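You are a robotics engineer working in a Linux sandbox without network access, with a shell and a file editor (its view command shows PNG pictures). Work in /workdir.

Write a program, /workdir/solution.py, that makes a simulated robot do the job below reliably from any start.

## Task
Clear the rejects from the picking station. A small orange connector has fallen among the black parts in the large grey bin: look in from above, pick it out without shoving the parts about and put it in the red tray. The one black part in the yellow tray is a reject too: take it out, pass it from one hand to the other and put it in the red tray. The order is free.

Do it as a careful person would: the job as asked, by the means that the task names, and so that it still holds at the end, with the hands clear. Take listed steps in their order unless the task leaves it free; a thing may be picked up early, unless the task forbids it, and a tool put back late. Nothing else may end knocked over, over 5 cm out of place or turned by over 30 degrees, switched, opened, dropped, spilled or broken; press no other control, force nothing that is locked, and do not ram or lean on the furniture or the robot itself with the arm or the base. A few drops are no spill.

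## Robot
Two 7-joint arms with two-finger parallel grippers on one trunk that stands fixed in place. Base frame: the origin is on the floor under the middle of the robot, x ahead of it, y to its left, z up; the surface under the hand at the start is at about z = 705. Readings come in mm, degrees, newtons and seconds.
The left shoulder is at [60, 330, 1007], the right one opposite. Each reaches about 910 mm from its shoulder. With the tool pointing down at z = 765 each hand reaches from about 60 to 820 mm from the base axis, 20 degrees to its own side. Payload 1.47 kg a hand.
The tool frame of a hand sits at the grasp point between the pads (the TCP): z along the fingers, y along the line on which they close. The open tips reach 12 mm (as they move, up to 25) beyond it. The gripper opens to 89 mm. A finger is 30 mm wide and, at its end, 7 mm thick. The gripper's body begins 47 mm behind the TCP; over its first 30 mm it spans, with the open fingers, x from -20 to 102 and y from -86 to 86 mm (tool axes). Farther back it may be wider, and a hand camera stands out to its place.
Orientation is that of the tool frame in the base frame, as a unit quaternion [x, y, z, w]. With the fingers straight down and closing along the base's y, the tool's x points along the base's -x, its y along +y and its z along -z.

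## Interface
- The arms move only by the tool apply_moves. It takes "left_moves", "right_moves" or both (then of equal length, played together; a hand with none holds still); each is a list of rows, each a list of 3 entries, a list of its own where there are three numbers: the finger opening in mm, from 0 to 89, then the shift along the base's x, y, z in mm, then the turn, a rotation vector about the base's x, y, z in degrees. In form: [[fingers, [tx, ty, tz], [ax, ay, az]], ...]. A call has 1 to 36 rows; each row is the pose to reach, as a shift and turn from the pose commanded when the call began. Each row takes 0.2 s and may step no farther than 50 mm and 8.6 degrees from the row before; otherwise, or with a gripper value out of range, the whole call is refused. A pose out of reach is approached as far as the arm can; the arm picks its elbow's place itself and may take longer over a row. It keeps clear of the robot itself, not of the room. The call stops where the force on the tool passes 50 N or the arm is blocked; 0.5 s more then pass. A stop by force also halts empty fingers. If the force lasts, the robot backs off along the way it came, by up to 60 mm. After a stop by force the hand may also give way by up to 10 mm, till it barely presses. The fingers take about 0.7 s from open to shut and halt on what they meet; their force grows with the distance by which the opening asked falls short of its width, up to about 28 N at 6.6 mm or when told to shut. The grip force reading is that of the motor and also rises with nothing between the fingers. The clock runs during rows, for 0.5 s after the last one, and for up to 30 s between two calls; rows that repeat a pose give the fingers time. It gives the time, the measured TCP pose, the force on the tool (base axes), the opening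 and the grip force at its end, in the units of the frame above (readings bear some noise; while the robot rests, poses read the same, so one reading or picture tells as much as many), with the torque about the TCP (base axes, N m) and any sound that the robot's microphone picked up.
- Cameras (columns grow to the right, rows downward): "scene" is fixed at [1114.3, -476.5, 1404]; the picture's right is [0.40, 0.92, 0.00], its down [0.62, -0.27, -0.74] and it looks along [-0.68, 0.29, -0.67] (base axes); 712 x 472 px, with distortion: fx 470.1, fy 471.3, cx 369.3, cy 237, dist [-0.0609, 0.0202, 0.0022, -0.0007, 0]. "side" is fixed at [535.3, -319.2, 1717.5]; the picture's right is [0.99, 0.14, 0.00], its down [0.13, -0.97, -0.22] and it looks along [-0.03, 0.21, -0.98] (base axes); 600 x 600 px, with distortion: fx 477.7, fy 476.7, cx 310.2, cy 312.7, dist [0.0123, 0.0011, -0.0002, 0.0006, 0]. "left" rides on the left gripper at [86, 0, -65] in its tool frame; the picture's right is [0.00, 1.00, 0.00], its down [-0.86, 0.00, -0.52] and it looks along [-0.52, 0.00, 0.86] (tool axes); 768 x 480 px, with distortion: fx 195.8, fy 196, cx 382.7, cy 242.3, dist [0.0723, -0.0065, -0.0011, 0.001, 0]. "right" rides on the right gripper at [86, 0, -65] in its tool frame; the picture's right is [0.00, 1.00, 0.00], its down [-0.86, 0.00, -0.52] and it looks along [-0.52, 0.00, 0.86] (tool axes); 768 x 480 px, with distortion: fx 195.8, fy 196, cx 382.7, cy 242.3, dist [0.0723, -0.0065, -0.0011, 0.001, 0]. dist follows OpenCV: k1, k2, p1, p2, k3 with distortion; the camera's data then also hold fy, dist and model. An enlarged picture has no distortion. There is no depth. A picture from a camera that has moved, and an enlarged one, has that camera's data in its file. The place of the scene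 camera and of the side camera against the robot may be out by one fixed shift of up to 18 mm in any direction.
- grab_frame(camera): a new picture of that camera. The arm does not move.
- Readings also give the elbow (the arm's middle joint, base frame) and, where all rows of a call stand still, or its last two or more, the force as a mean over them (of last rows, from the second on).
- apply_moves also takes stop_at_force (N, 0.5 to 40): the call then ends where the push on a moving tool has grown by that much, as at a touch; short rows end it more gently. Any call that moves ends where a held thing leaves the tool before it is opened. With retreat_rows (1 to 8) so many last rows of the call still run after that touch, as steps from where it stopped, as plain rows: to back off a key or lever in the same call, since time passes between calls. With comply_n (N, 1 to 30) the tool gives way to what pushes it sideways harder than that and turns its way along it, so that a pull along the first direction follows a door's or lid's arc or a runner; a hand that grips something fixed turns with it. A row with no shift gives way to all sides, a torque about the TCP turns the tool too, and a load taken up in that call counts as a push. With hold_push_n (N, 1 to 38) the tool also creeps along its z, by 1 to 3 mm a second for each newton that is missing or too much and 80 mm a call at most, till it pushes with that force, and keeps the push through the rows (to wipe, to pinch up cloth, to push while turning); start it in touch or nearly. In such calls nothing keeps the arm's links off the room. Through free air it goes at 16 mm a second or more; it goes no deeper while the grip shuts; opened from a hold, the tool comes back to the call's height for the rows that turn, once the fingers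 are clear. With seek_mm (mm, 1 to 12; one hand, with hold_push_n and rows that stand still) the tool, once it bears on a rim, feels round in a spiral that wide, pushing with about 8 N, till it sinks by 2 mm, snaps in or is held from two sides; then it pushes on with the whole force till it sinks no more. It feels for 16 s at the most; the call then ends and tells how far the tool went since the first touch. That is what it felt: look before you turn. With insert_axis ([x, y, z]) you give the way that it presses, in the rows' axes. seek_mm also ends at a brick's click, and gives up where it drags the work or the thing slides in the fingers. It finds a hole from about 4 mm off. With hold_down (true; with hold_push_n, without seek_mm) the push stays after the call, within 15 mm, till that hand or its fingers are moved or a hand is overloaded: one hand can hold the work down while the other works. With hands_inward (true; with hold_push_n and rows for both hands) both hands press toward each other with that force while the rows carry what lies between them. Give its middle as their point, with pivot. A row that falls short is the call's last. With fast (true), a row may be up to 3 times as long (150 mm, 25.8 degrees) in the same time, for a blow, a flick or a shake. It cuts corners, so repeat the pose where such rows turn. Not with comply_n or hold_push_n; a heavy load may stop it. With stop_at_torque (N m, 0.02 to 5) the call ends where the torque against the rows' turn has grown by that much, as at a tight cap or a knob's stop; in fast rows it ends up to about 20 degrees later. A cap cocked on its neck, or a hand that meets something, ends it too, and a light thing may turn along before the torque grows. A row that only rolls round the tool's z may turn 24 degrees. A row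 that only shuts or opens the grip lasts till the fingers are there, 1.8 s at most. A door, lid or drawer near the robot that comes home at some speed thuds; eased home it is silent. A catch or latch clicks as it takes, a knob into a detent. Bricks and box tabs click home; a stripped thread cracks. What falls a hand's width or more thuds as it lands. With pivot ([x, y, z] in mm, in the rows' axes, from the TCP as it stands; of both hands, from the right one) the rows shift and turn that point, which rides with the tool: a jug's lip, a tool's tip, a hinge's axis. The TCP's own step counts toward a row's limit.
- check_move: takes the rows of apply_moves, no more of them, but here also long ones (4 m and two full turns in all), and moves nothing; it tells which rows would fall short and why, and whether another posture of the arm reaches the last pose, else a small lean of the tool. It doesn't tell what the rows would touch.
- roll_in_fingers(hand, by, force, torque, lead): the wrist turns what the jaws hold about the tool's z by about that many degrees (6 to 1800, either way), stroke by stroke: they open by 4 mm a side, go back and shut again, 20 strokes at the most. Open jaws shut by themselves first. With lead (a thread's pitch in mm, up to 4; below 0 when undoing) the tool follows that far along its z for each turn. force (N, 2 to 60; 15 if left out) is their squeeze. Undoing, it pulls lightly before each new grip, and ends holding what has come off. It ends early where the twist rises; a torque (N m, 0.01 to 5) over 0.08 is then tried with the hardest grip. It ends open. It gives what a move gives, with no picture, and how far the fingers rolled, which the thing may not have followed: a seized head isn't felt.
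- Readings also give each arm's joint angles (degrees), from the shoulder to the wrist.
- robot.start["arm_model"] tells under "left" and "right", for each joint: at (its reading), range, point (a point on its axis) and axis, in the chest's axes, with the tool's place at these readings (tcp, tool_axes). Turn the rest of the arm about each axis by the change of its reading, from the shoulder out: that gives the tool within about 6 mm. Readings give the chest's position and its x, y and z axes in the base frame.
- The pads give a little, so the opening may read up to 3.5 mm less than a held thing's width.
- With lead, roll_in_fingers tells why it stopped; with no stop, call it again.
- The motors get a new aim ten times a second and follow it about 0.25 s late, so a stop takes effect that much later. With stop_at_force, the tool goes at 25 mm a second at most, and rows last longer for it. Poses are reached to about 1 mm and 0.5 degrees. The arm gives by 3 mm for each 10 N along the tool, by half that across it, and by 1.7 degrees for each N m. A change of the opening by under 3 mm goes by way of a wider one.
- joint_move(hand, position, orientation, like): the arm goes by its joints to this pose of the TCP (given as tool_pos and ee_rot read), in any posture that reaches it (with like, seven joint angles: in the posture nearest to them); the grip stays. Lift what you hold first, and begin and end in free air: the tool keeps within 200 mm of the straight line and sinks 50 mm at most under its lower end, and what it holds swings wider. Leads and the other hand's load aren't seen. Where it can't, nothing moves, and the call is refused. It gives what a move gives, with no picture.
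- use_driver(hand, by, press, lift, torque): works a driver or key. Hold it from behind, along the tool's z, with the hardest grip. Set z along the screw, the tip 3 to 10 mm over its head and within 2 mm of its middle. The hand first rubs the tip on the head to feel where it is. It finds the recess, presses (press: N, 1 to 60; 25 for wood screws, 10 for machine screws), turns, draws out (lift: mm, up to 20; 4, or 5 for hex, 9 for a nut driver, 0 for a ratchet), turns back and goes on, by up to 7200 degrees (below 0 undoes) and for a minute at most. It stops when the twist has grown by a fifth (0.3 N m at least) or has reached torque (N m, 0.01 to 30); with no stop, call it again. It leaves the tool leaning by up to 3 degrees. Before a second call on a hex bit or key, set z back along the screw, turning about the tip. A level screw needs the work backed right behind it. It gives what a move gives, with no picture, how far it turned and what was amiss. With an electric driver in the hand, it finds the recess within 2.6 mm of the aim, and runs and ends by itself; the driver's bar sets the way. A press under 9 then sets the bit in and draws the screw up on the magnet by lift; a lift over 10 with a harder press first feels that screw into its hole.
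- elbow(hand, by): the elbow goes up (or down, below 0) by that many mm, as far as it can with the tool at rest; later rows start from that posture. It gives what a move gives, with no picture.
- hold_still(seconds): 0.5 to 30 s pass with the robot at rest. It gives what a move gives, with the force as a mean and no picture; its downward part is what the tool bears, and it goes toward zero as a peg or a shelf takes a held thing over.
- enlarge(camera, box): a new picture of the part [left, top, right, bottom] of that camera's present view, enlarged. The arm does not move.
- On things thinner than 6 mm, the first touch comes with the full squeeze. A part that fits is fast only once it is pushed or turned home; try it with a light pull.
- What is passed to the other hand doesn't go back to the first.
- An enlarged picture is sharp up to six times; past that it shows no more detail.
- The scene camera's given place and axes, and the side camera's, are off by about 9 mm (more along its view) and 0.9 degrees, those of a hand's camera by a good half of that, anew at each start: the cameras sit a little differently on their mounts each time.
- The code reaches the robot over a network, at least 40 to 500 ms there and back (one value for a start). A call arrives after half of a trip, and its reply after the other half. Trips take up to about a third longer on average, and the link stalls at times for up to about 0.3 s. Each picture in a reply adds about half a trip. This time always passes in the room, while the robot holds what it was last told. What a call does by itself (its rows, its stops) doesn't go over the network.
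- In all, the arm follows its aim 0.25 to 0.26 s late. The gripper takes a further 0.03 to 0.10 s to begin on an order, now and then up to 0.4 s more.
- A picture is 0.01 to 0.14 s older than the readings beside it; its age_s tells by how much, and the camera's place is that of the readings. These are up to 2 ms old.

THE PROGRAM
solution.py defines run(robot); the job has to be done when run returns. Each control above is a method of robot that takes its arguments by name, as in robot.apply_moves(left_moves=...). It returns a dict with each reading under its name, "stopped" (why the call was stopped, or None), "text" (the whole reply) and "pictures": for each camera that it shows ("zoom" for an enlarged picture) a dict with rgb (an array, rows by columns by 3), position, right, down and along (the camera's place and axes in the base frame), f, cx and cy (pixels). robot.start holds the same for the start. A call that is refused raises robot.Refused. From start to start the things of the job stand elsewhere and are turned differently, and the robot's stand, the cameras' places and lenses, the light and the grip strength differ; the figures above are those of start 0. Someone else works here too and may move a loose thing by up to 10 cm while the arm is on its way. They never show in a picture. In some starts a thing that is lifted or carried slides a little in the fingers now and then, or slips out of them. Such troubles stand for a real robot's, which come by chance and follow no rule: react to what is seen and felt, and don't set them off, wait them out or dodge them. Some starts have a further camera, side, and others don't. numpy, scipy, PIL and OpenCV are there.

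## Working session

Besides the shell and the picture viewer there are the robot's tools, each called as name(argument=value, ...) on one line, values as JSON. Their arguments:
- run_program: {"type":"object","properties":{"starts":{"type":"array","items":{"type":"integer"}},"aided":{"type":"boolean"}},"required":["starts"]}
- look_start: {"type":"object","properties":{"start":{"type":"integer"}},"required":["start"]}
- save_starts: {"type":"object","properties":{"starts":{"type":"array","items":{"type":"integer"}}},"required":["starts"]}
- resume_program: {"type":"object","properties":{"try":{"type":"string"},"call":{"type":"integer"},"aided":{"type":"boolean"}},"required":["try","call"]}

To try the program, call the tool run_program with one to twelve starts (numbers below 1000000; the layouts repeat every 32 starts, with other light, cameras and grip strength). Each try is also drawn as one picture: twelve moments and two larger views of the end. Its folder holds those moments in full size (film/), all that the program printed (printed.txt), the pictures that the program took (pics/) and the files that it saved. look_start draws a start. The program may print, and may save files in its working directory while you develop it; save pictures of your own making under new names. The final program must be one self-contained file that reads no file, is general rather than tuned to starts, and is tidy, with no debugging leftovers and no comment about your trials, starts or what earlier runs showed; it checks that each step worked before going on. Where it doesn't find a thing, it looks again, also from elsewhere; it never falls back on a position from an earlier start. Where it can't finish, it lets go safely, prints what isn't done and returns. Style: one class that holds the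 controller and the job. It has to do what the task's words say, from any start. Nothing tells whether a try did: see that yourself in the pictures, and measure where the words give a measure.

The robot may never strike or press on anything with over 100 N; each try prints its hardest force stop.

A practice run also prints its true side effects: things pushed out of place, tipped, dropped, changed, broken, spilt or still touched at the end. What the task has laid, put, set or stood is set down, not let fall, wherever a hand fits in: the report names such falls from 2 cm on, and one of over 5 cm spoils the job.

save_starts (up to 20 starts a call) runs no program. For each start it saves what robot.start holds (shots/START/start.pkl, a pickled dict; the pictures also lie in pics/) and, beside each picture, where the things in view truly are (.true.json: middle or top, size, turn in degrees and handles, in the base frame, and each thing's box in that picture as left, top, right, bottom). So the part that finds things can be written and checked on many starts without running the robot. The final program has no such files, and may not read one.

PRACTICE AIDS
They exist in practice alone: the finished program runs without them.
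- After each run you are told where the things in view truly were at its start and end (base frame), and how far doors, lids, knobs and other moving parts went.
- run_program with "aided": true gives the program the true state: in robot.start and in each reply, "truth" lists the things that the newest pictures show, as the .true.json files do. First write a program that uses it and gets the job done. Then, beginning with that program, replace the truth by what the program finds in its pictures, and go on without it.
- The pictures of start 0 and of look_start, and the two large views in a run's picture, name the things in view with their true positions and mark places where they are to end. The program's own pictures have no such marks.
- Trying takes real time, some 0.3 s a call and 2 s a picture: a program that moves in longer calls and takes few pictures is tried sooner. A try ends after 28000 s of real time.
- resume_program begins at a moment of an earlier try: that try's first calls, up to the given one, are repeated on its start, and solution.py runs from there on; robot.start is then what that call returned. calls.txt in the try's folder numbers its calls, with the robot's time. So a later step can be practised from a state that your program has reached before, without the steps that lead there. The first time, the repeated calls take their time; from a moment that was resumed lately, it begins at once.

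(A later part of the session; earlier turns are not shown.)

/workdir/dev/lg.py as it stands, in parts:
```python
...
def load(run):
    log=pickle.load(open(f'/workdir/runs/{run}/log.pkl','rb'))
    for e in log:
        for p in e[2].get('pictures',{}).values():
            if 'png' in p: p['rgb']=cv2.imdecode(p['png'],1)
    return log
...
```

run_program(starts=[14207,28913,39554,104729,187301,262147,333338,415926,535897,646464,718281,865432], aided=false)

```text
start 14207: the program ran to its end; ended at 154 s after 65 calls; force stops 0; side effects: none; picture: runs/019_start14207/film.png
truly, at the start (base frame, mm): orange connector middle [864.0, -245.0, 817.0], turned 49.0 degrees; red tray middle [540.0, -230.0, 722.0], turned -90.0 degrees; cracked plastic part middle [500.0, -40.0, 729.0], turned -90.0 degrees; yellow tray middle [500.0, -40.0, 722.0], turned -90.0 degrees; yellow test button middle [535.0, 335.0, 752.0], slid to -0.0 (shut 0.0, open 4.0); black plastic part middle [767.0, -57.0, 765.0], turned -100.0 degrees; black plastic part middle [552.0, -398.0, 729.0], turned -70.0 degrees; black plastic part middle [751.0, -177.0, 766.0], turned 17.0 degrees; black plastic part middle [775.0, -92.0, 731.0], turned 18.0 degrees; black plastic part middle [626.0, -400.0, 729.0], turned 30.0 degrees; tester air valve middle [539.0, 420.0, 758.0], turned to 0.0 degrees (shut 0.0, open 90.0); black plastic part middle [550.0, -490.0, 729.0], turned -20.0 degrees
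truly, at the end (base frame, mm): orange connector middle [552.0, -192.0, 724.0], turned -175.0 degrees; red tray middle [540.0, -230.0, 722.0], turned -90.0 degrees; cracked plastic part middle [540.0, -259.0, 729.0], turned 51.0 degrees; parts scale middle [360.0, -601.0, 714.0], turned -90.0 degrees; black plastic part middle [550.0, -490.0, 729.0], turned -20.0 degrees; yellow test button middle [535.0, 335.0, 752.0], slid to -0.0 (shut 0.0, open 4.0); black plastic part middle [552.0, -398.0, 729.0], turned -70.0 degrees; parts scale tare button middle [274.0, -656.0, 724.0], slid to -0.0 (shut 0.0, open 2.0); blue tray middle [590.0, -445.0, 722.0], turned -90.0 degrees; tester air valve middle [539.0, 420.0, 758.0], turned to 0.0 degrees (shut 0.0, open 90.0); black plastic part middle [626.0, -400.0, 729.0], turned 30.0 degrees; yellow tray middle [500.0, -40.0, 722.0], turned -90.0 degrees
truly, parts that move: yellow test button slides from 0 (shut) to 4 (open) mm: -0 at the start, -0 to -0 on the way, -0 at the end; tester air valve turns from 0 (shut) to 90 (open) degrees: 0 at the start, 0 to 0 on the way, 0 at the end; parts scale tare button slides from 0 (shut) to 2 (open) mm: -0 at the start, -0 to -0 on the way, -0 at the end
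The connector lies in the red tray.
The part lies in the red tray.

start 28913: the program ran to its end; ended at 173 s after 64 calls; force stops 0; side effects: none; picture: runs/019_start28913/film.png
truly, at the start (base frame, mm): orange connector middle [864.0, -345.0, 817.0], turned 49.0 degrees; red tray middle [352.0, -408.0, 722.0], turned -16.0 degrees; cracked plastic part middle [500.0, -140.0, 729.0], turned -90.0 degrees; black plastic part middle [552.0, -498.0, 729.0], turned -70.0 degrees; yellow tray middle [500.0, -140.0, 722.0], turned -90.0 degrees; black plastic part middle [550.0, -590.0, 729.0], turned -20.0 degrees; black plastic part middle [626.0, -500.0, 729.0], turned 30.0 degrees; blue tray middle [590.0, -545.0, 722.0], turned -90.0 degrees; yellow test button middle [535.0, 235.0, 752.0], slid to -0.0 (shut 0.0, open 4.0); parts scale middle [360.0, -701.0, 714.0], turned -90.0 degrees; black plastic part middle [744.0, -472.0, 750.0], turned -93.0 degrees; black plastic part middle [756.0, -526.0, 771.0], turned -130.0 degrees; black plastic part middle [770.0, -377.0, 783.0], turned 126.0 degrees; black plastic part middle [749.0, -398.0, 744.0], turned 59.0 degrees; black plastic part middle [767.0, -157.0, 765.0], turned -100.0 degrees; black plastic part middle [786.0, -475.0, 774.0], turned 128.0 degrees
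truly, at the end (base frame, mm): orange connector middle [320.0, -389.0, 724.0], turned -102.0 degrees; red tray middle [352.0, -408.0, 722.0], turned -16.0 degrees; cracked plastic part middle [382.0, -420.0, 729.0], turned -68.0 degrees; yellow test button middle [535.0, 235.0, 752.0], slid to -0.0 (shut 0.0, open 4.0); tester air valve middle [538.0, 320.0, 758.0], turned to 0.0 degrees (shut 0.0, open 90.0); black plastic part middle [552.0, -498.0, 729.0], turned -70.0 degrees; black plastic part middle [550.0, -590.0, 729.0], turned -20.0 degrees; blue tray middle [590.0, -545.0, 722.0], turned -90.0 degrees; black plastic part middle [626.0, -500.0, 729.0], turned 30.0 degrees; parts scale middle [360.0, -701.0, 714.0], turned -90.0 degrees; parts scale tare button middle [274.0, -756.0, 724.0], slid to -0.0 (shut 0.0, open 2.0)
truly, parts that move: yellow test button slides from 0 (shut) to 4 (open) mm: -0 at the start, -0 to -0 on the way, -0 at the end; tester air valve turns from 0 (shut) to 90 (open) degrees: 0 at the start, 0 to 0 on the way, 0 at the end; parts scale tare button slides from 0 (shut) to 2 (open) mm: -0 at the start, -0 to -0 on the way, -0 at the end
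The connector lies in the red tray.
The part lies in the red tray.

start 39554: the program ran to its end; ended at 154 s after 64 calls; force stops 0; side effects: none; picture: runs/019_start39554/film.png
truly, at the start (base frame, mm): orange connector middle [864.0, -245.0, 817.0], turned 49.0 degrees; red tray middle [387.0, -359.0, 722.0], turned -88.0 degrees; cracked plastic part middle [500.0, -40.0, 729.0], turned -90.0 degrees; black plastic part middle [550.0, -490.0, 729.0], turned -20.0 degrees; black plastic part middle [552.0, -398.0, 729.0], turned -70.0 degrees; blue tray middle [590.0, -445.0, 722.0], turned -90.0 degrees; black plastic part middle [626.0, -400.0, 729.0], turned 30.0 degrees; parts scale middle [360.0, -601.0, 714.0], turned -90.0 degrees; yellow tray middle [500.0, -40.0, 722.0], turned -90.0 degrees; black plastic part middle [756.0, -426.0, 771.0], turned -130.0 degrees; black plastic part middle [744.0, -372.0, 750.0], turned -93.0 degrees; parts scale tare button middle [274.0, -656.0, 724.0], slid to -0.0 (shut 0.0, open 2.0); black plastic part middle [750.0, -513.0, 743.0], turned -66.0 degrees; black plastic part middle [786.0, -375.0, 774.0], turned 128.0 degrees; black plastic part middle [757.0, -421.0, 731.0], turned 51.0 degrees; black plastic part middle [797.0, -462.0, 777.0], turned 116.0 degrees
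truly, at the end (base frame, mm): orange connector middle [421.0, -370.0, 724.0], turned 97.0 degrees; red tray middle [388.0, -359.0, 722.0], turned -88.0 degrees; cracked plastic part middle [362.0, -366.0, 729.0], turned -38.0 degrees; parts scale middle [360.0, -601.0, 714.0], turned -90.0 degrees; yellow test button middle [535.0, 335.0, 752.0], slid to -0.0 (shut 0.0, open 4.0); black plastic part middle [550.0, -490.0, 729.0], turned -20.0 degrees; black plastic part middle [552.0, -398.0, 729.0], turned -70.0 degrees; parts scale tare button middle [274.0, -656.0, 724.0], slid to -0.0 (shut 0.0, open 2.0); blue tray middle [590.0, -445.0, 722.0], turned -90.0 degrees; tester air valve middle [539.0, 420.0, 758.0], turned to 0.0 degrees (shut 0.0, open 90.0); black plastic part middle [626.0, -400.0, 729.0], turned 30.0 degrees; yellow tray middle [500.0, -40.0, 722.0], turned -90.0 degrees
truly, parts that move: parts scale tare button slides from 0 (shut) to 2 (open) mm: -0 at the start, -0 to -0 on the way, -0 at the end; yellow test button slides from 0 (shut) to 4 (open) mm: -0 at the start, -0 to -0 on the way, -0 at the end; tester air valve turns from 0 (shut) to 90 (open) degrees: 0 at the start, 0 to 0 on the way, 0 at the end
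The connector lies in the red tray.
The part lies in the red tray.

start 104729: the program ran to its end; ended at 166 s after 65 calls; force stops 0; side effects: none; picture: runs/019_start104729/film.png
truly, at the start (base frame, mm): orange connector middle [864.0, -245.0, 817.0], turned 49.0 degrees; red tray middle [346.0, -277.0, 722.0], turned -160.0 degrees; cracked plastic part middle [500.0, -40.0, 729.0], turned -90.0 degrees; black plastic part middle [552.0, -398.0, 729.0], turned -70.0 degrees; black plastic part middle [550.0, -490.0, 729.0], turned -20.0 degrees; blue tray middle [590.0, -445.0, 722.0], turned -90.0 degrees; black plastic part middle [626.0, -400.0, 729.0], turned 30.0 degrees; parts scale middle [360.0, -601.0, 714.0], turned -90.0 degrees; yellow tray middle [500.0, -40.0, 722.0], turned -90.0 degrees; black plastic part middle [756.0, -426.0, 771.0], turned -130.0 degrees; black plastic part middle [744.0, -372.0, 750.0], turned -93.0 degrees; parts scale tare button middle [274.0, -656.0, 724.0], slid to -0.0 (shut 0.0, open 2.0); black plastic part middle [786.0, -375.0, 774.0], turned 128.0 degrees; black plastic part middle [750.0, -513.0, 743.0], turned -66.0 degrees; black plastic part middle [770.0, -277.0, 783.0], turned 126.0 degrees; black plastic part middle [749.0, -298.0, 744.0], turned 59.0 degrees
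truly, at the end (base frame, mm): orange connector middle [317.0, -294.0, 724.0], turned 106.0 degrees; red tray middle [346.0, -277.0, 722.0], turned -160.0 degrees; cracked plastic part middle [375.0, -266.0, 729.0], turned -19.0 degrees; yellow test button middle [535.0, 335.0, 752.0], slid to -0.0 (shut 0.0, open 4.0); parts scale middle [360.0, -601.0, 714.0], turned -90.0 degrees; black plastic part middle [550.0, -490.0, 729.0], turned -20.0 degrees; black plastic part middle [552.0, -398.0, 729.0], turned -70.0 degrees; parts scale tare button middle [274.0, -656.0, 724.0], slid to -0.0 (shut 0.0, open 2.0); blue tray middle [590.0, -445.0, 722.0], turned -90.0 degrees; tester air valve middle [539.0, 420.0, 758.0], turned to 0.0 degrees (shut 0.0, open 90.0); black plastic part middle [626.0, -400.0, 729.0], turned 30.0 degrees; yellow tray middle [500.0, -40.0, 722.0], turned -90.0 degrees
truly, parts that move: parts scale tare button slides from 0 (shut) to 2 (open) mm: -0 at the start, -0 to -0 on the way, -0 at the end; yellow test button slides from 0 (shut) to 4 (open) mm: -0 at the start, -0 to -0 on the way, -0 at the end; tester air valve turns from 0 (shut) to 90 (open) degrees: 0 at the start, 0 to 0 on the way, 0 at the end
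The connector lies in the red tray.
The part lies in the red tray.

start 187301: the program ran to its end; ended at 165 s after 64 calls; force stops 0; side effects: none; picture: runs/019_start187301/film.png
truly, at the start (base frame, mm): orange connector middle [864.0, -294.0, 817.0], turned 49.0 degrees; red tray middle [350.0, -403.0, 722.0], turned -129.0 degrees; cracked plastic part middle [500.0, -90.0, 729.0], turned -90.0 degrees; yellow tray middle [500.0, -90.0, 722.0], turned -90.0 degrees; black plastic part middle [550.0, -540.0, 729.0], turned -20.0 degrees; black plastic part middle [552.0, -448.0, 729.0], turned -70.0 degrees; black plastic part middle [767.0, -107.0, 765.0], turned -100.0 degrees; yellow test button middle [535.0, 285.0, 752.0], slid to -0.0 (shut 0.0, open 4.0); parts scale middle [360.0, -651.0, 714.0], turned -90.0 degrees; blue tray middle [590.0, -495.0, 722.0], turned -90.0 degrees; black plastic part middle [751.0, -227.0, 766.0], turned 17.0 degrees; black plastic part middle [626.0, -450.0, 729.0], turned 30.0 degrees; black plastic part middle [775.0, -142.0, 731.0], turned 18.0 degrees; parts scale tare button middle [274.0, -706.0, 724.0], slid to -0.0 (shut 0.0, open 2.0); black plastic part middle [808.0, -176.0, 753.0], turned -42.0 degrees; black plastic part middle [750.0, -266.0, 742.0], turned -165.0 degrees
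truly, at the end (base frame, mm): orange connector middle [380.0, -418.0, 724.0], turned -132.0 degrees; red tray middle [350.0, -403.0, 722.0], turned -129.0 degrees; cracked plastic part middle [324.0, -382.0, 729.0], turned -78.0 degrees; yellow test button middle [535.0, 285.0, 752.0], slid to -0.0 (shut 0.0, open 4.0); black plastic part middle [552.0, -448.0, 729.0], turned -70.0 degrees; black plastic part middle [550.0, -540.0, 729.0], turned -20.0 degrees; tester air valve middle [538.0, 370.0, 758.0], turned to 0.0 degrees (shut 0.0, open 90.0); parts scale middle [360.0, -651.0, 714.0], turned -90.0 degrees; blue tray middle [590.0, -495.0, 722.0], turned -90.0 degrees; black plastic part middle [626.0, -450.0, 729.0], turned 30.0 degrees; parts scale tare button middle [274.0, -706.0, 724.0], slid to -0.0 (shut 0.0, open 2.0); yellow tray middle [500.0, -90.0, 722.0], turned -90.0 degrees
truly, parts that move: yellow test button slides from 0 (shut) to 4 (open) mm: -0 at the start, -0 to -0 on the way, -0 at the end; parts scale tare button slides from 0 (shut) to 2 (open) mm: -0 at the start, -0 to -0 on the way, -0 at the end; tester air valve turns from 0 (shut) to 90 (open) degrees: 0 at the start, 0 to 0 on the way, 0 at the end
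The connector lies in the red tray.
The part lies in the red tray.

start 262147: the program ran to its end; ended at 160 s after 73 calls; force stops 0; side effects: none; picture: runs/019_start262147/film.png
truly, at the start (base frame, mm): orange connector middle [864.0, -245.0, 817.0], turned 49.0 degrees; red tray middle [397.0, -320.0, 722.0], turned -2.0 degrees; cracked plastic part middle [500.0, -40.0, 729.0], turned -90.0 degrees; yellow tray middle [500.0, -40.0, 722.0], turned -90.0 degrees; black plastic part middle [767.0, -57.0, 765.0], turned -100.0 degrees; black plastic part middle [552.0, -398.0, 729.0], turned -70.0 degrees; black plastic part middle [550.0, -490.0, 729.0], turned -20.0 degrees; black plastic part middle [751.0, -177.0, 766.0], turned 17.0 degrees; black plastic part middle [775.0, -92.0, 731.0], turned 18.0 degrees; black plastic part middle [626.0, -400.0, 729.0], turned 30.0 degrees; yellow test button middle [535.0, 335.0, 752.0], slid to -0.0 (shut 0.0, open 4.0); blue tray middle [590.0, -445.0, 722.0], turned -90.0 degrees; black plastic part middle [808.0, -126.0, 753.0], turned -42.0 degrees; black plastic part middle [847.0, -64.0, 738.0], turned -113.0 degrees; black plastic part middle [750.0, -216.0, 742.0], turned -165.0 degrees; black plastic part middle [841.0, -154.0, 772.0], turned 13.0 degrees
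truly, at the end (base frame, mm): orange connector middle [363.0, -311.0, 724.0], turned -88.0 degrees; red tray middle [397.0, -320.0, 722.0], turned -2.0 degrees; cracked plastic part middle [425.0, -324.0, 729.0], turned -35.0 degrees; parts scale middle [360.0, -601.0, 714.0], turned -90.0 degrees; black plastic part middle [550.0, -490.0, 729.0], turned -20.0 degrees; yellow test button middle [535.0, 335.0, 752.0], slid to -0.0 (shut 0.0, open 4.0); black plastic part middle [552.0, -398.0, 729.0], turned -70.0 degrees; parts scale tare button middle [274.0, -656.0, 724.0], slid to -0.0 (shut 0.0, open 2.0); blue tray middle [590.0, -445.0, 722.0], turned -90.0 degrees; tester air valve middle [539.0, 420.0, 758.0], turned to 0.0 degrees (shut 0.0, open 90.0); black plastic part middle [626.0, -400.0, 729.0], turned 30.0 degrees; yellow tray middle [500.0, -40.0, 722.0], turned -90.0 degrees
truly, parts that move: yellow test button slides from 0 (shut) to 4 (open) mm: -0 at the start, -0 to -0 on the way, -0 at the end; tester air valve turns from 0 (shut) to 90 (open) degrees: 0 at the start, 0 to 0 on the way, 0 at the end; parts scale tare button slides from 0 (shut) to 2 (open) mm: -0 at the start, -0 to -0 on the way, -0 at the end
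Trouble: the part has moved.
The connector lies in the red tray.
The part lies in the red tray.

start 333338: the program ran to its end; ended at 147 s after 64 calls; force stops 0; side effects: none; picture: runs/019_start333338/film.png
truly, at the start (base frame, mm): orange connector middle [864.0, -245.0, 817.0], turned 49.0 degrees; red tray middle [378.0, -279.0, 722.0], turned 167.0 degrees; cracked plastic part middle [500.0, -40.0, 729.0], turned -90.0 degrees; black plastic part middle [550.0, -490.0, 729.0], turned -20.0 degrees; black plastic part middle [552.0, -398.0, 729.0], turned -70.0 degrees; blue tray middle [590.0, -445.0, 722.0], turned -90.0 degrees; black plastic part middle [626.0, -400.0, 729.0], turned 30.0 degrees; parts scale middle [360.0, -601.0, 714.0], turned -90.0 degrees; black plastic part middle [756.0, -426.0, 771.0], turned -130.0 degrees; black plastic part middle [744.0, -372.0, 750.0], turned -93.0 degrees; parts scale tare button middle [274.0, -656.0, 724.0], slid to -0.0 (shut 0.0, open 2.0); yellow tray middle [500.0, -40.0, 722.0], turned -90.0 degrees; black plastic part middle [750.0, -513.0, 743.0], turned -66.0 degrees; black plastic part middle [757.0, -421.0, 731.0], turned 51.0 degrees; black plastic part middle [786.0, -375.0, 774.0], turned 128.0 degrees; black plastic part middle [797.0, -462.0, 777.0], turned 116.0 degrees
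truly, at the end (base frame, mm): orange connector middle [345.0, -258.0, 724.0], turned -98.0 degrees; red tray middle [378.0, -279.0, 722.0], turned 167.0 degrees; cracked plastic part middle [405.0, -285.0, 729.0], turned -65.0 degrees; parts scale middle [360.0, -601.0, 714.0], turned -90.0 degrees; black plastic part middle [550.0, -490.0, 729.0], turned -20.0 degrees; yellow test button middle [535.0, 335.0, 752.0], slid to -0.0 (shut 0.0, open 4.0); black plastic part middle [552.0, -398.0, 729.0], turned -70.0 degrees; parts scale tare button middle [274.0, -656.0, 724.0], slid to -0.0 (shut 0.0, open 2.0); blue tray middle [590.0, -445.0, 722.0], turned -90.0 degrees; tester air valve middle [539.0, 420.0, 758.0], turned to 0.0 degrees (shut 0.0, open 90.0); black plastic part middle [626.0, -400.0, 729.0], turned 30.0 degrees; yellow tray middle [500.0, -40.0, 722.0], turned -90.0 degrees
truly, parts that move: parts scale tare button slides from 0 (shut) to 2 (open) mm: -0 at the start, -0 to -0 on the way, -0 at the end; yellow test button slides from 0 (shut) to 4 (open) mm: -0 at the start, -0 to -0 on the way, -0 at the end; tester air valve turns from 0 (shut) to 90 (open) degrees: 0 at the start, 0 to 0 on the way, 0 at the end
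The connector lies in the red tray.
The part lies in the red tray.

start 415926: the program ran to its end; ended at 155 s after 64 calls; force stops 0; side effects: none; picture: runs/019_start415926/film.png
truly, at the start (base frame, mm): orange connector middle [864.0, -245.0, 817.0], turned 49.0 degrees; red tray middle [393.0, -351.0, 722.0], turned 172.0 degrees; cracked plastic part middle [500.0, -40.0, 729.0], turned -90.0 degrees; yellow tray middle [500.0, -40.0, 722.0], turned -90.0 degrees; black plastic part middle [552.0, -398.0, 729.0], turned -70.0 degrees; black plastic part middle [550.0, -490.0, 729.0], turned -20.0 degrees; yellow test button middle [535.0, 335.0, 752.0], slid to -0.0 (shut 0.0, open 4.0); black plastic part middle [626.0, -400.0, 729.0], turned 30.0 degrees; blue tray middle [590.0, -445.0, 722.0], turned -90.0 degrees; black plastic part middle [767.0, -57.0, 765.0], turned -100.0 degrees; parts scale middle [360.0, -601.0, 714.0], turned -90.0 degrees; black plastic part middle [744.0, -372.0, 750.0], turned -93.0 degrees; tester air valve middle [539.0, 420.0, 758.0], turned to 0.0 degrees (shut 0.0, open 90.0); black plastic part middle [770.0, -277.0, 783.0], turned 126.0 degrees; black plastic part middle [756.0, -426.0, 771.0], turned -130.0 degrees; black plastic part middle [749.0, -298.0, 744.0], turned 59.0 degrees
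truly, at the end (base frame, mm): orange connector middle [428.0, -345.0, 724.0], turned -101.0 degrees; red tray middle [393.0, -351.0, 722.0], turned 172.0 degrees; cracked plastic part middle [363.0, -348.0, 729.0], turned -8.0 degrees; parts scale middle [360.0, -601.0, 714.0], turned -90.0 degrees; black plastic part middle [550.0, -490.0, 729.0], turned -20.0 degrees; yellow test button middle [535.0, 335.0, 752.0], slid to -0.0 (shut 0.0, open 4.0); black plastic part middle [552.0, -398.0, 729.0], turned -70.0 degrees; parts scale tare button middle [274.0, -656.0, 724.0], slid to -0.0 (shut 0.0, open 2.0); blue tray middle [590.0, -445.0, 722.0], turned -90.0 degrees; tester air valve middle [539.0, 420.0, 758.0], turned to 0.0 degrees (shut 0.0, open 90.0); black plastic part middle [626.0, -400.0, 729.0], turned 30.0 degrees; yellow tray middle [500.0, -40.0, 722.0], turned -90.0 degrees
truly, parts that move: yellow test button slides from 0 (shut) to 4 (open) mm: -0 at the start, -0 to -0 on the way, -0 at the end; tester air valve turns from 0 (shut) to 90 (open) degrees: 0 at the start, 0 to 0 on the way, 0 at the end; parts scale tare button slides from 0 (shut) to 2 (open) mm: -0 at the start, -0 to -0 on the way, -0 at the end
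The connector lies in the red tray.
The part lies in the red tray.

start 535897: the program ran to its end; ended at 151 s after 64 calls; force stops 0; side effects: none; picture: runs/019_start535897/film.png
truly, at the start (base frame, mm): orange connector middle [864.0, -245.0, 817.0], turned 49.0 degrees; red tray middle [346.0, -277.0, 722.0], turned -160.0 degrees; cracked plastic part middle [500.0, -40.0, 729.0], turned -90.0 degrees; yellow tray middle [500.0, -40.0, 722.0], turned -90.0 degrees; black plastic part middle [552.0, -398.0, 729.0], turned -70.0 degrees; yellow test button middle [535.0, 335.0, 752.0], slid to -0.0 (shut 0.0, open 4.0); black plastic part middle [767.0, -57.0, 765.0], turned -100.0 degrees; black plastic part middle [550.0, -490.0, 729.0], turned -20.0 degrees; black plastic part middle [626.0, -400.0, 729.0], turned 30.0 degrees; blue tray middle [590.0, -445.0, 722.0], turned -90.0 degrees; tester air valve middle [539.0, 420.0, 758.0], turned to 0.0 degrees (shut 0.0, open 90.0); parts scale middle [360.0, -601.0, 714.0], turned -90.0 degrees
truly, at the end (base frame, mm): orange connector middle [315.0, -302.0, 724.0], turned 105.0 degrees; red tray middle [346.0, -277.0, 722.0], turned -160.0 degrees; cracked plastic part middle [378.0, -271.0, 729.0], turned -20.0 degrees; parts scale middle [360.0, -601.0, 714.0], turned -90.0 degrees; black plastic part middle [550.0, -490.0, 729.0], turned -20.0 degrees; yellow test button middle [535.0, 335.0, 752.0], slid to -0.0 (shut 0.0, open 4.0); black plastic part middle [552.0, -398.0, 729.0], turned -70.0 degrees; parts scale tare button middle [274.0, -656.0, 724.0], slid to -0.0 (shut 0.0, open 2.0); blue tray middle [590.0, -445.0, 722.0], turned -90.0 degrees;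 tester air valve middle [539.0, 420.0, 758.0], turned to 0.0 degrees (shut 0.0, open 90.0); black plastic part middle [626.0, -400.0, 729.0], turned 30.0 degrees; yellow tray middle [500.0, -40.0, 722.0], turned -90.0 degrees
truly, parts that move: yellow test button slides from 0 (shut) to 4 (open) mm: -0 at the start, -0 to -0 on the way, -0 at the end; tester air valve turns from 0 (shut) to 90 (open) degrees: 0 at the start, 0 to 0 on the way, 0 at the end; parts scale tare button slides from 0 (shut) to 2 (open) mm: -0 at the start, -0 to -0 on the way, -0 at the end
The connector lies in the red tray.
The part lies in the red tray.

start 646464: the program ran to its end; ended at 194 s after 80 calls; force stops 0; side effects: none; picture: runs/019_start646464/film.png
truly, at the start (base frame, mm): orange connector middle [864.0, -245.0, 817.0], turned 49.0 degrees; red tray middle [377.0, -272.0, 722.0], turned 62.0 degrees; cracked plastic part middle [500.0, -40.0, 729.0], turned -90.0 degrees; black plastic part middle [552.0, -398.0, 729.0], turned -70.0 degrees; black plastic part middle [550.0, -490.0, 729.0], turned -20.0 degrees; yellow tray middle [500.0, -40.0, 722.0], turned -90.0 degrees; black plastic part middle [626.0, -400.0, 729.0], turned 30.0 degrees; blue tray middle [590.0, -445.0, 722.0], turned -90.0 degrees; yellow test button middle [535.0, 335.0, 752.0], slid to -0.0 (shut 0.0, open 4.0); parts scale middle [360.0, -601.0, 714.0], turned -90.0 degrees; black plastic part middle [756.0, -426.0, 771.0], turned -130.0 degrees; black plastic part middle [744.0, -372.0, 750.0], turned -93.0 degrees; black plastic part middle [786.0, -375.0, 774.0], turned 128.0 degrees; black plastic part middle [750.0, -513.0, 743.0], turned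 -66.0 degrees; black plastic part middle [767.0, -57.0, 765.0], turned -100.0 degrees; black plastic part middle [797.0, -462.0, 777.0], turned 116.0 degrees
truly, at the end (base frame, mm): orange connector middle [355.0, -237.0, 724.0], turned 151.0 degrees; red tray middle [376.0, -270.0, 722.0], turned 62.0 degrees; cracked plastic part middle [401.0, -286.0, 729.0], turned -69.0 degrees; parts scale middle [360.0, -601.0, 714.0], turned -90.0 degrees; black plastic part middle [550.0, -490.0, 729.0], turned -20.0 degrees; yellow test button middle [535.0, 335.0, 752.0], slid to -0.0 (shut 0.0, open 4.0); black plastic part middle [552.0, -398.0, 729.0], turned -70.0 degrees; parts scale tare button middle [274.0, -656.0, 724.0], slid to -0.0 (shut 0.0, open 2.0); blue tray middle [590.0, -445.0, 722.0], turned -90.0 degrees; tester air valve middle [539.0, 420.0, 758.0], turned to 0.0 degrees (shut 0.0, open 90.0); black plastic part middle [626.0, -400.0, 729.0], turned 30.0 degrees; yellow tray middle [500.0, -40.0, 722.0], turned -90.0 degrees
truly, parts that move: yellow test button slides from 0 (shut) to 4 (open) mm: -0 at the start, -0 to -0 on the way, -0 at the end; tester air valve turns from 0 (shut) to 90 (open) degrees: 0 at the start, 0 to 0 on the way, 0 at the end; parts scale tare button slides from 0 (shut) to 2 (open) mm: -0 at the start, -0 to -0 on the way, -0 at the end
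Trouble: the connector slipped out of the right hand.
The connector lies in the red tray.
The part lies in the red tray.

start 718281: the program ran to its end; ended at 151 s after 64 calls; force stops 0; side effects: none; picture: runs/019_start718281/film.png
truly, at the start (base frame, mm): orange connector middle [864.0, -245.0, 817.0], turned 49.0 degrees; red tray middle [573.0, -229.0, 722.0], turned -84.0 degrees; cracked plastic part middle [500.0, -40.0, 729.0], turned -90.0 degrees; yellow tray middle [500.0, -40.0, 722.0], turned -90.0 degrees; yellow test button middle [535.0, 335.0, 752.0], slid to -0.0 (shut 0.0, open 4.0); black plastic part middle [552.0, -398.0, 729.0], turned -70.0 degrees; black plastic part middle [550.0, -490.0, 729.0], turned -20.0 degrees; black plastic part middle [767.0, -57.0, 765.0], turned -100.0 degrees; black plastic part middle [626.0, -400.0, 729.0], turned 30.0 degrees; blue tray middle [590.0, -445.0, 722.0], turned -90.0 degrees; parts scale middle [360.0, -601.0, 714.0], turned -90.0 degrees; tester air valve middle [539.0, 420.0, 758.0], turned to 0.0 degrees (shut 0.0, open 90.0); black plastic part middle [775.0, -92.0, 731.0], turned 18.0 degrees; black plastic part middle [751.0, -177.0, 766.0], turned 17.0 degrees
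truly, at the end (base frame, mm): orange connector middle [581.0, -195.0, 724.0], turned -171.0 degrees; red tray middle [573.0, -229.0, 722.0], turned -83.0 degrees; cracked plastic part middle [577.0, -260.0, 729.0], turned 56.0 degrees; parts scale middle [360.0, -601.0, 714.0], turned -90.0 degrees; black plastic part middle [550.0, -490.0, 729.0], turned -20.0 degrees; yellow test button middle [535.0, 335.0, 752.0], slid to -0.0 (shut 0.0, open 4.0); black plastic part middle [552.0, -398.0, 729.0], turned -70.0 degrees; blue tray middle [590.0, -445.0, 722.0], turned -90.0 degrees; parts scale tare button middle [274.0, -656.0, 724.0], slid to -0.0 (shut 0.0, open 2.0); tester air valve middle [539.0, 420.0, 758.0], turned to 0.0 degrees (shut 0.0, open 90.0); black plastic part middle [626.0, -400.0, 729.0], turned 30.0 degrees; yellow tray middle [500.0, -40.0, 722.0], turned -90.0 degrees
truly, parts that move: yellow test button slides from 0 (shut) to 4 (open) mm: -0 at the start, -0 to -0 on the way, -0 at the end; tester air valve turns from 0 (shut) to 90 (open) degrees: 0 at the start, 0 to 0 on the way, 0 at the end; parts scale tare button slides from 0 (shut) to 2 (open) mm: -0 at the start, -0 to -0 on the way, -0 at the end
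The connector lies in the red tray.
The part lies in the red tray.

start 865432: the program ran to its end; ended at 187 s after 73 calls; force stops 0; side effects: none; picture: runs/019_start865432/film.png
truly, at the start (base frame, mm): orange connector middle [864.0, -245.0, 817.0], turned 49.0 degrees; red tray middle [403.0, -259.0, 722.0], turned 177.0 degrees; cracked plastic part middle [500.0, -40.0, 729.0], turned -90.0 degrees; black plastic part middle [552.0, -398.0, 729.0], turned -70.0 degrees; black plastic part middle [550.0, -490.0, 729.0], turned -20.0 degrees; black plastic part middle [626.0, -400.0, 729.0], turned 30.0 degrees; blue tray middle [590.0, -445.0, 722.0], turned -90.0 degrees; yellow tray middle [500.0, -40.0, 722.0], turned -90.0 degrees; black plastic part middle [744.0, -372.0, 750.0], turned -93.0 degrees; black plastic part middle [756.0, -426.0, 771.0], turned -130.0 degrees; parts scale middle [360.0, -601.0, 714.0], turned -90.0 degrees; black plastic part middle [770.0, -277.0, 783.0], turned 126.0 degrees; black plastic part middle [749.0, -298.0, 744.0], turned 59.0 degrees; black plastic part middle [786.0, -375.0, 774.0], turned 128.0 degrees; black plastic part middle [757.0, -421.0, 731.0], turned 51.0 degrees; black plastic part middle [750.0, -513.0, 743.0], turned -66.0 degrees
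truly, at the end (base frame, mm): orange connector middle [364.0, -244.0, 724.0], turned -86.0 degrees; red tray middle [403.0, -259.0, 722.0], turned 177.0 degrees; cracked plastic part middle [427.0, -264.0, 729.0], turned -28.0 degrees; parts scale middle [360.0, -601.0, 714.0], turned -90.0 degrees; black plastic part middle [550.0, -490.0, 729.0], turned -20.0 degrees; yellow test button middle [535.0, 335.0, 752.0], slid to -0.0 (shut 0.0, open 4.0); black plastic part middle [552.0, -398.0, 729.0], turned -70.0 degrees; parts scale tare button middle [274.0, -656.0, 724.0], slid to -0.0 (shut 0.0, open 2.0); blue tray middle [590.0, -445.0, 722.0], turned -90.0 degrees; tester air valve middle [539.0, 420.0, 758.0], turned to 0.0 degrees (shut 0.0, open 90.0); black plastic part middle [626.0, -400.0, 729.0], turned 30.0 degrees; yellow tray middle [500.0, -40.0, 722.0], turned -90.0 degrees
truly, parts that move: yellow test button slides from 0 (shut) to 4 (open) mm: -0 at the start, -0 to -0 on the way, -0 at the end; tester air valve turns from 0 (shut) to 90 (open) degrees: 0 at the start, 0 to 0 on the way, 0 at the end; parts scale tare button slides from 0 (shut) to 2 (open) mm: -0 at the start, -0 to -0 on the way, -0 at the end
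Trouble: the part has moved.
The connector lies in the red tray.
The part lies in the red tray.
```

```bash
cd /workdir && cmp core.py solution.py && echo same && cat dev/ends.py && ls runs/019_start646464 runs/019_start646464/film runs/019_start646464/pics && cut -c1-220 runs/019_start646464/calls.txt
```

```text
same
# montage: per try, the film frame nearest the hand-over and the last frame
import sys,glob,cv2,re,numpy as np
cols=[]
for run in sys.argv[1:]:
    d=f'/workdir/runs/{run}/'; fs=sorted(glob.glob(d+'film/*.png')); ts=[int(re.search(r'_(\d+)s',f.split('/')[-1]).group(1)) for f in fs]
    calls=[l.split() for l in open(d+'calls.txt') if l[0].isdigit()]
    moves=''.join('m' if c[-1]=='apply_moves' else 'g' for c in calls)
    m=list(re.finditer('m{10,}',moves))[-1]; t=float(calls[m.end()-4][1])
    k=int(np.argmin(np.abs(np.array(ts)-t))); col=[]
    for f in (fs[k],fs[-1]):
        im=cv2.imread(f); h,w=im.shape[:2]; im=cv2.resize(im[int(.08*h):int(.72*h),int(.2*w):int(.82*w)],(300,205),interpolation=cv2.INTER_AREA)
        cv2.putText(im,run[9:]+' '+f.split('_')[-1][:-4],(4,198),0,.55,(0,255,255),2); col.append(im)
    cols.append(np.vstack(col))
n=4 if len(cols)<=8 else 6
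cols+=[cols[0]*0]*(-len(cols)%n)
cv2.imwrite('/workdir/dev/m1.png',np.vstack([np.hstack(cols[i:i+n]) for i in range(0,len(cols),n)]))
runs/019_start646464:
calls.txt
film
film.png
pics
printed.txt
solution.py

runs/019_start646464/film:
00_0s.png
01_12s.png
02_34s.png
03_47s.png
04_63s.png
05_82s.png
06_96s.png
07_117s.png
08_133s.png
09_151s.png
10_182s.png
11_194s.png

runs/019_start646464/pics:
000_left.json
000_left.png
000_right.json
000_right.png
000_scene.json
000_scene.png
000_side.json
000_side.png
002_left.json
002_left.png
005_left.json
005_left.png
009_right.json
009_right.png
011_right.json
011_right.png
015_right.json
015_right.png
017_right.json
017_right.png
020_right.json
020_right.png
022_right.json
022_right.png
031_right.json
031_right.png
036_right.json
036_right.png
038_right.json
038_right.png
041_right.json
041_right.png
044_right.json
044_right.png
052_right.json
052_right.png
054_right.json
054_right.png
064_right.json
064_right.png
068_left.json
068_left.png
070_left.json
070_left.png
072_left.json
072_left.png
075_left.json
075_left.png
092_right.json
092_right.png
095_right.json
095_right.png
103_right.json
103_right.png
1 2.1 s apply_moves
2 2.4 s grab_frame
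3 7.1 s apply_moves
4 7.3 s grab_frame
5 12.2 s apply_moves
6 14.4 s apply_moves
7 14.7 s grab_frame
8 17.2 s apply_moves
9 17.5 s grab_frame
10 27.9 s apply_moves
11 28.2 s grab_frame
12 31.3 s apply_moves
13 31.6 s grab_frame
14 34.2 s apply_moves
15 34.4 s grab_frame
16 38.2 s apply_moves
17 38.5 s grab_frame
18 41.1 s apply_moves
19 45.1 s apply_moves
20 46.9 s apply_moves
21 49.6 s apply_moves
22 57.2 s apply_moves
23 57.5 s grab_frame
24 60.5 s apply_moves
25 63.1 s apply_moves
26 65.0 s apply_moves
27 65.3 s grab_frame
28 67.8 s apply_moves
29 68.1 s grab_frame
30 70.4 s apply_moves
31 70.7 s grab_frame
32 75.0 s apply_moves
33 75.3 s grab_frame
34 77.9 s apply_moves
35 82.0 s apply_moves
36 83.8 s apply_moves
37 86.6 s apply_moves
38 89.3 s apply_moves
39 89.5 s grab_frame
40 92.6 s apply_moves
41 92.9 s grab_frame
42 96.2 s apply_moves
43 100.3 s apply_moves
44 101.9 s apply_moves
45 104.9 s apply_moves
46 107.4 s apply_moves
47 109.2 s apply_moves
48 109.4 s grab_frame
49 113.0 s apply_moves
50 117.0 s apply_moves
51 117.3 s grab_frame
52 119.9 s apply_moves
53 120.2 s grab_frame
54 122.6 s apply_moves
55 122.9 s grab_frame
56 125.8 s apply_moves
57 126.1 s grab_frame
58 128.8 s apply_moves
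59 132.8 s apply_moves
60 134.5 s apply_moves
61 137.3 s apply_moves
62 141.7 s apply_moves
63 146.1 s apply_moves
64 150.8 s apply_moves
65 152.7 s apply_moves
66 154.4 s apply_moves
67 157.4 s apply_moves
68 162.2 s apply_moves
69 166.8 s apply_moves
70 167.0 s grab_frame
71 172.4 s apply_moves
72 172.7 s grab_frame
73 176.0 s apply_moves
74 180.3 s apply_moves
75 181.9 s apply_moves
76 184.9 s apply_moves
77 187.6 s apply_moves
78 189.5 s apply_moves
79 189.8 s grab_frame
80 193.4 s apply_moves
```

View /workdir/runs/019_start646464/film.png

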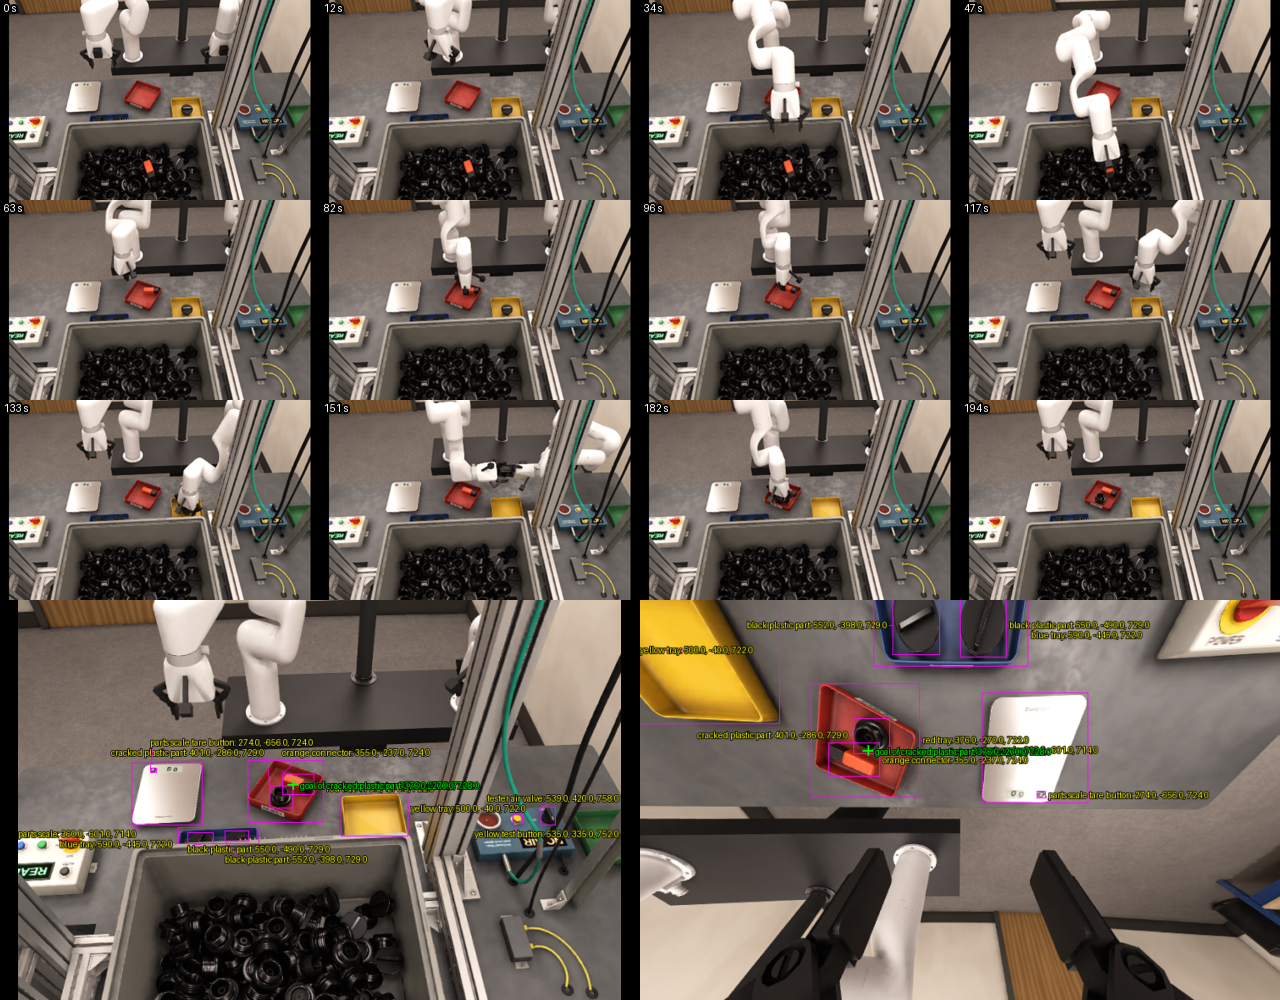

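```bash
cd /workdir && cat runs/019_start646464/printed.txt; python3 - <<'E'
import json,cv2,numpy as np
d='runs/019_start646464/pics/'
ims=[]
for n in ('022','031','036','038'):
    j=json.load(open(d+n+'_right.json')); print(n,{k:j[k] for k in j if k in('position','along','age_s')})
    im=cv2.imread(d+n+'_right.png'); cv2.putText(im,n,(6,24),0,.8,(0,255,255),2); ims.append(cv2.resize(im,(640,400)))
cv2.imwrite('dev/slip646464.png',np.vstack([np.hstack(ims[:2]),np.hstack(ims[2:])]))
E
python3 dev/ends.py $(ls runs | grep '^019_')
```

```text
Trouble: the connector slipped out of the right hand.
The connector lies in the red tray.
The part lies in the red tray.
022 {'position': [902.3, -244.5, 978.4], 'along': [-0.1101, 0.0234, -0.9937], 'age_s': 0.025}
031 {'position': [413.4, -273.5, 963.6], 'along': [-0.5164, 0.007, -0.8563], 'age_s': 0.026}
036 {'position': [424.1, -307.6, 915.6], 'along': [-0.4481, -0.2605, -0.8552], 'age_s': 0.05}
038 {'position': [372.7, -221.8, 913.0], 'along': [-0.4468, -0.2577, -0.8567], 'age_s': 0.052}
```

View /workdir/dev/slip646464.png

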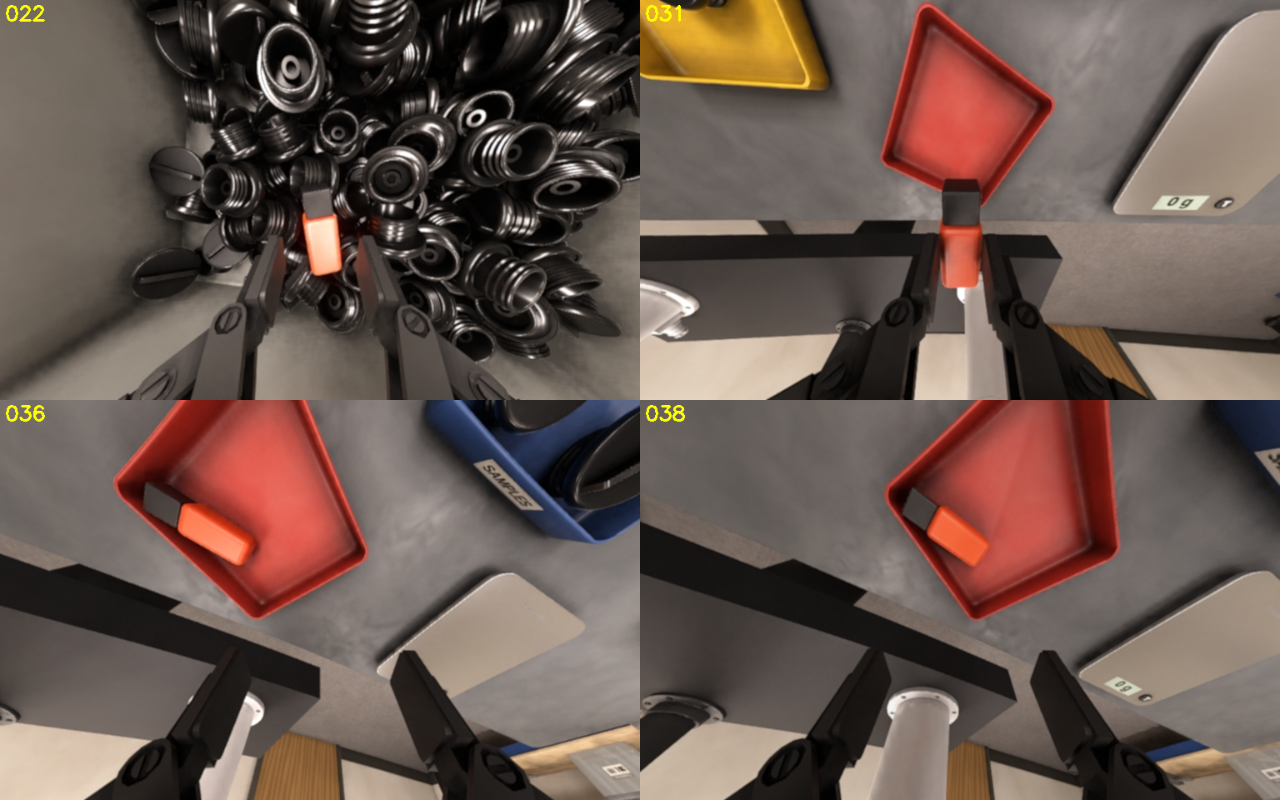

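View /workdir/dev/m1.png

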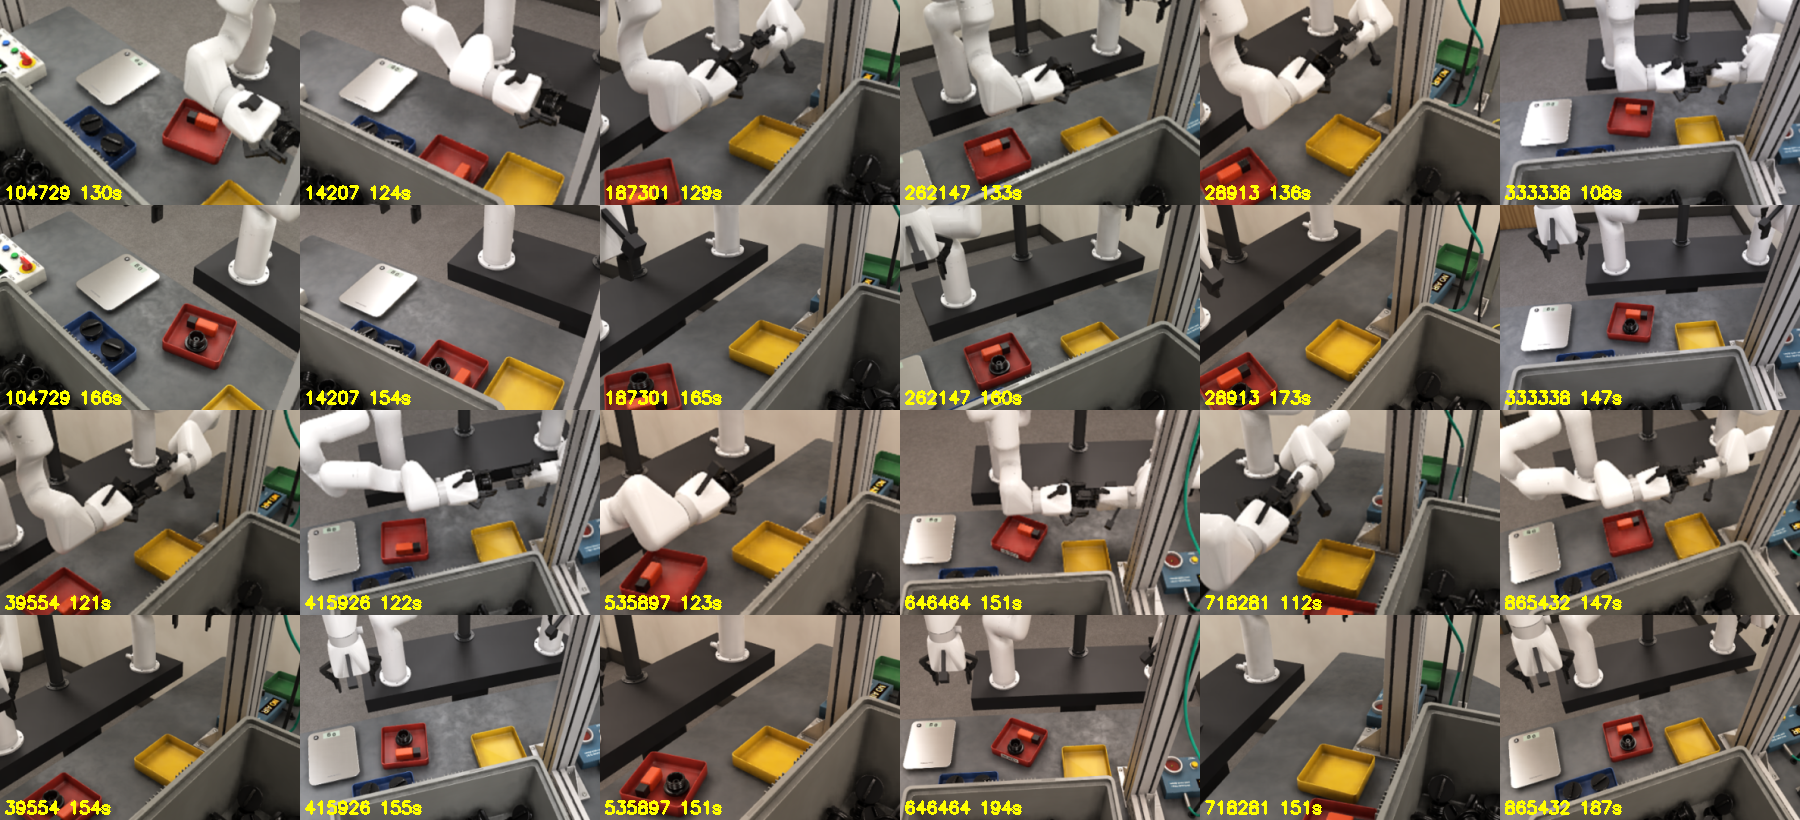

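```bash
cd /workdir && python3 - <<'E'
import glob,cv2,numpy as np
ims=[]
for d in sorted(glob.glob('runs/019_*')):
    f=sorted(glob.glob(d+'/pics/*_right.png'))[-1]
    im=cv2.resize(cv2.imread(f)[0:280,194:574],(380,280)); cv2.putText(im,d[14:],(6,272),0,.7,(0,255,255),2); ims.append(im)
cv2.imwrite('dev/final019.png',np.vstack([np.hstack(ims[i:i+4]) for i in range(0,12,4)]))
E
for d in runs/019_*; do cmp $d/solution.py solution.py || echo differs $d; done; grep -nE "truth|open\(|pickle|imwrite|imread|np\.load|np\.save|TODO|debug" solution.py; awk 'length>120' solution.py | wc -l; grep -c '^class ' solution.py
```

```text
0
1
```

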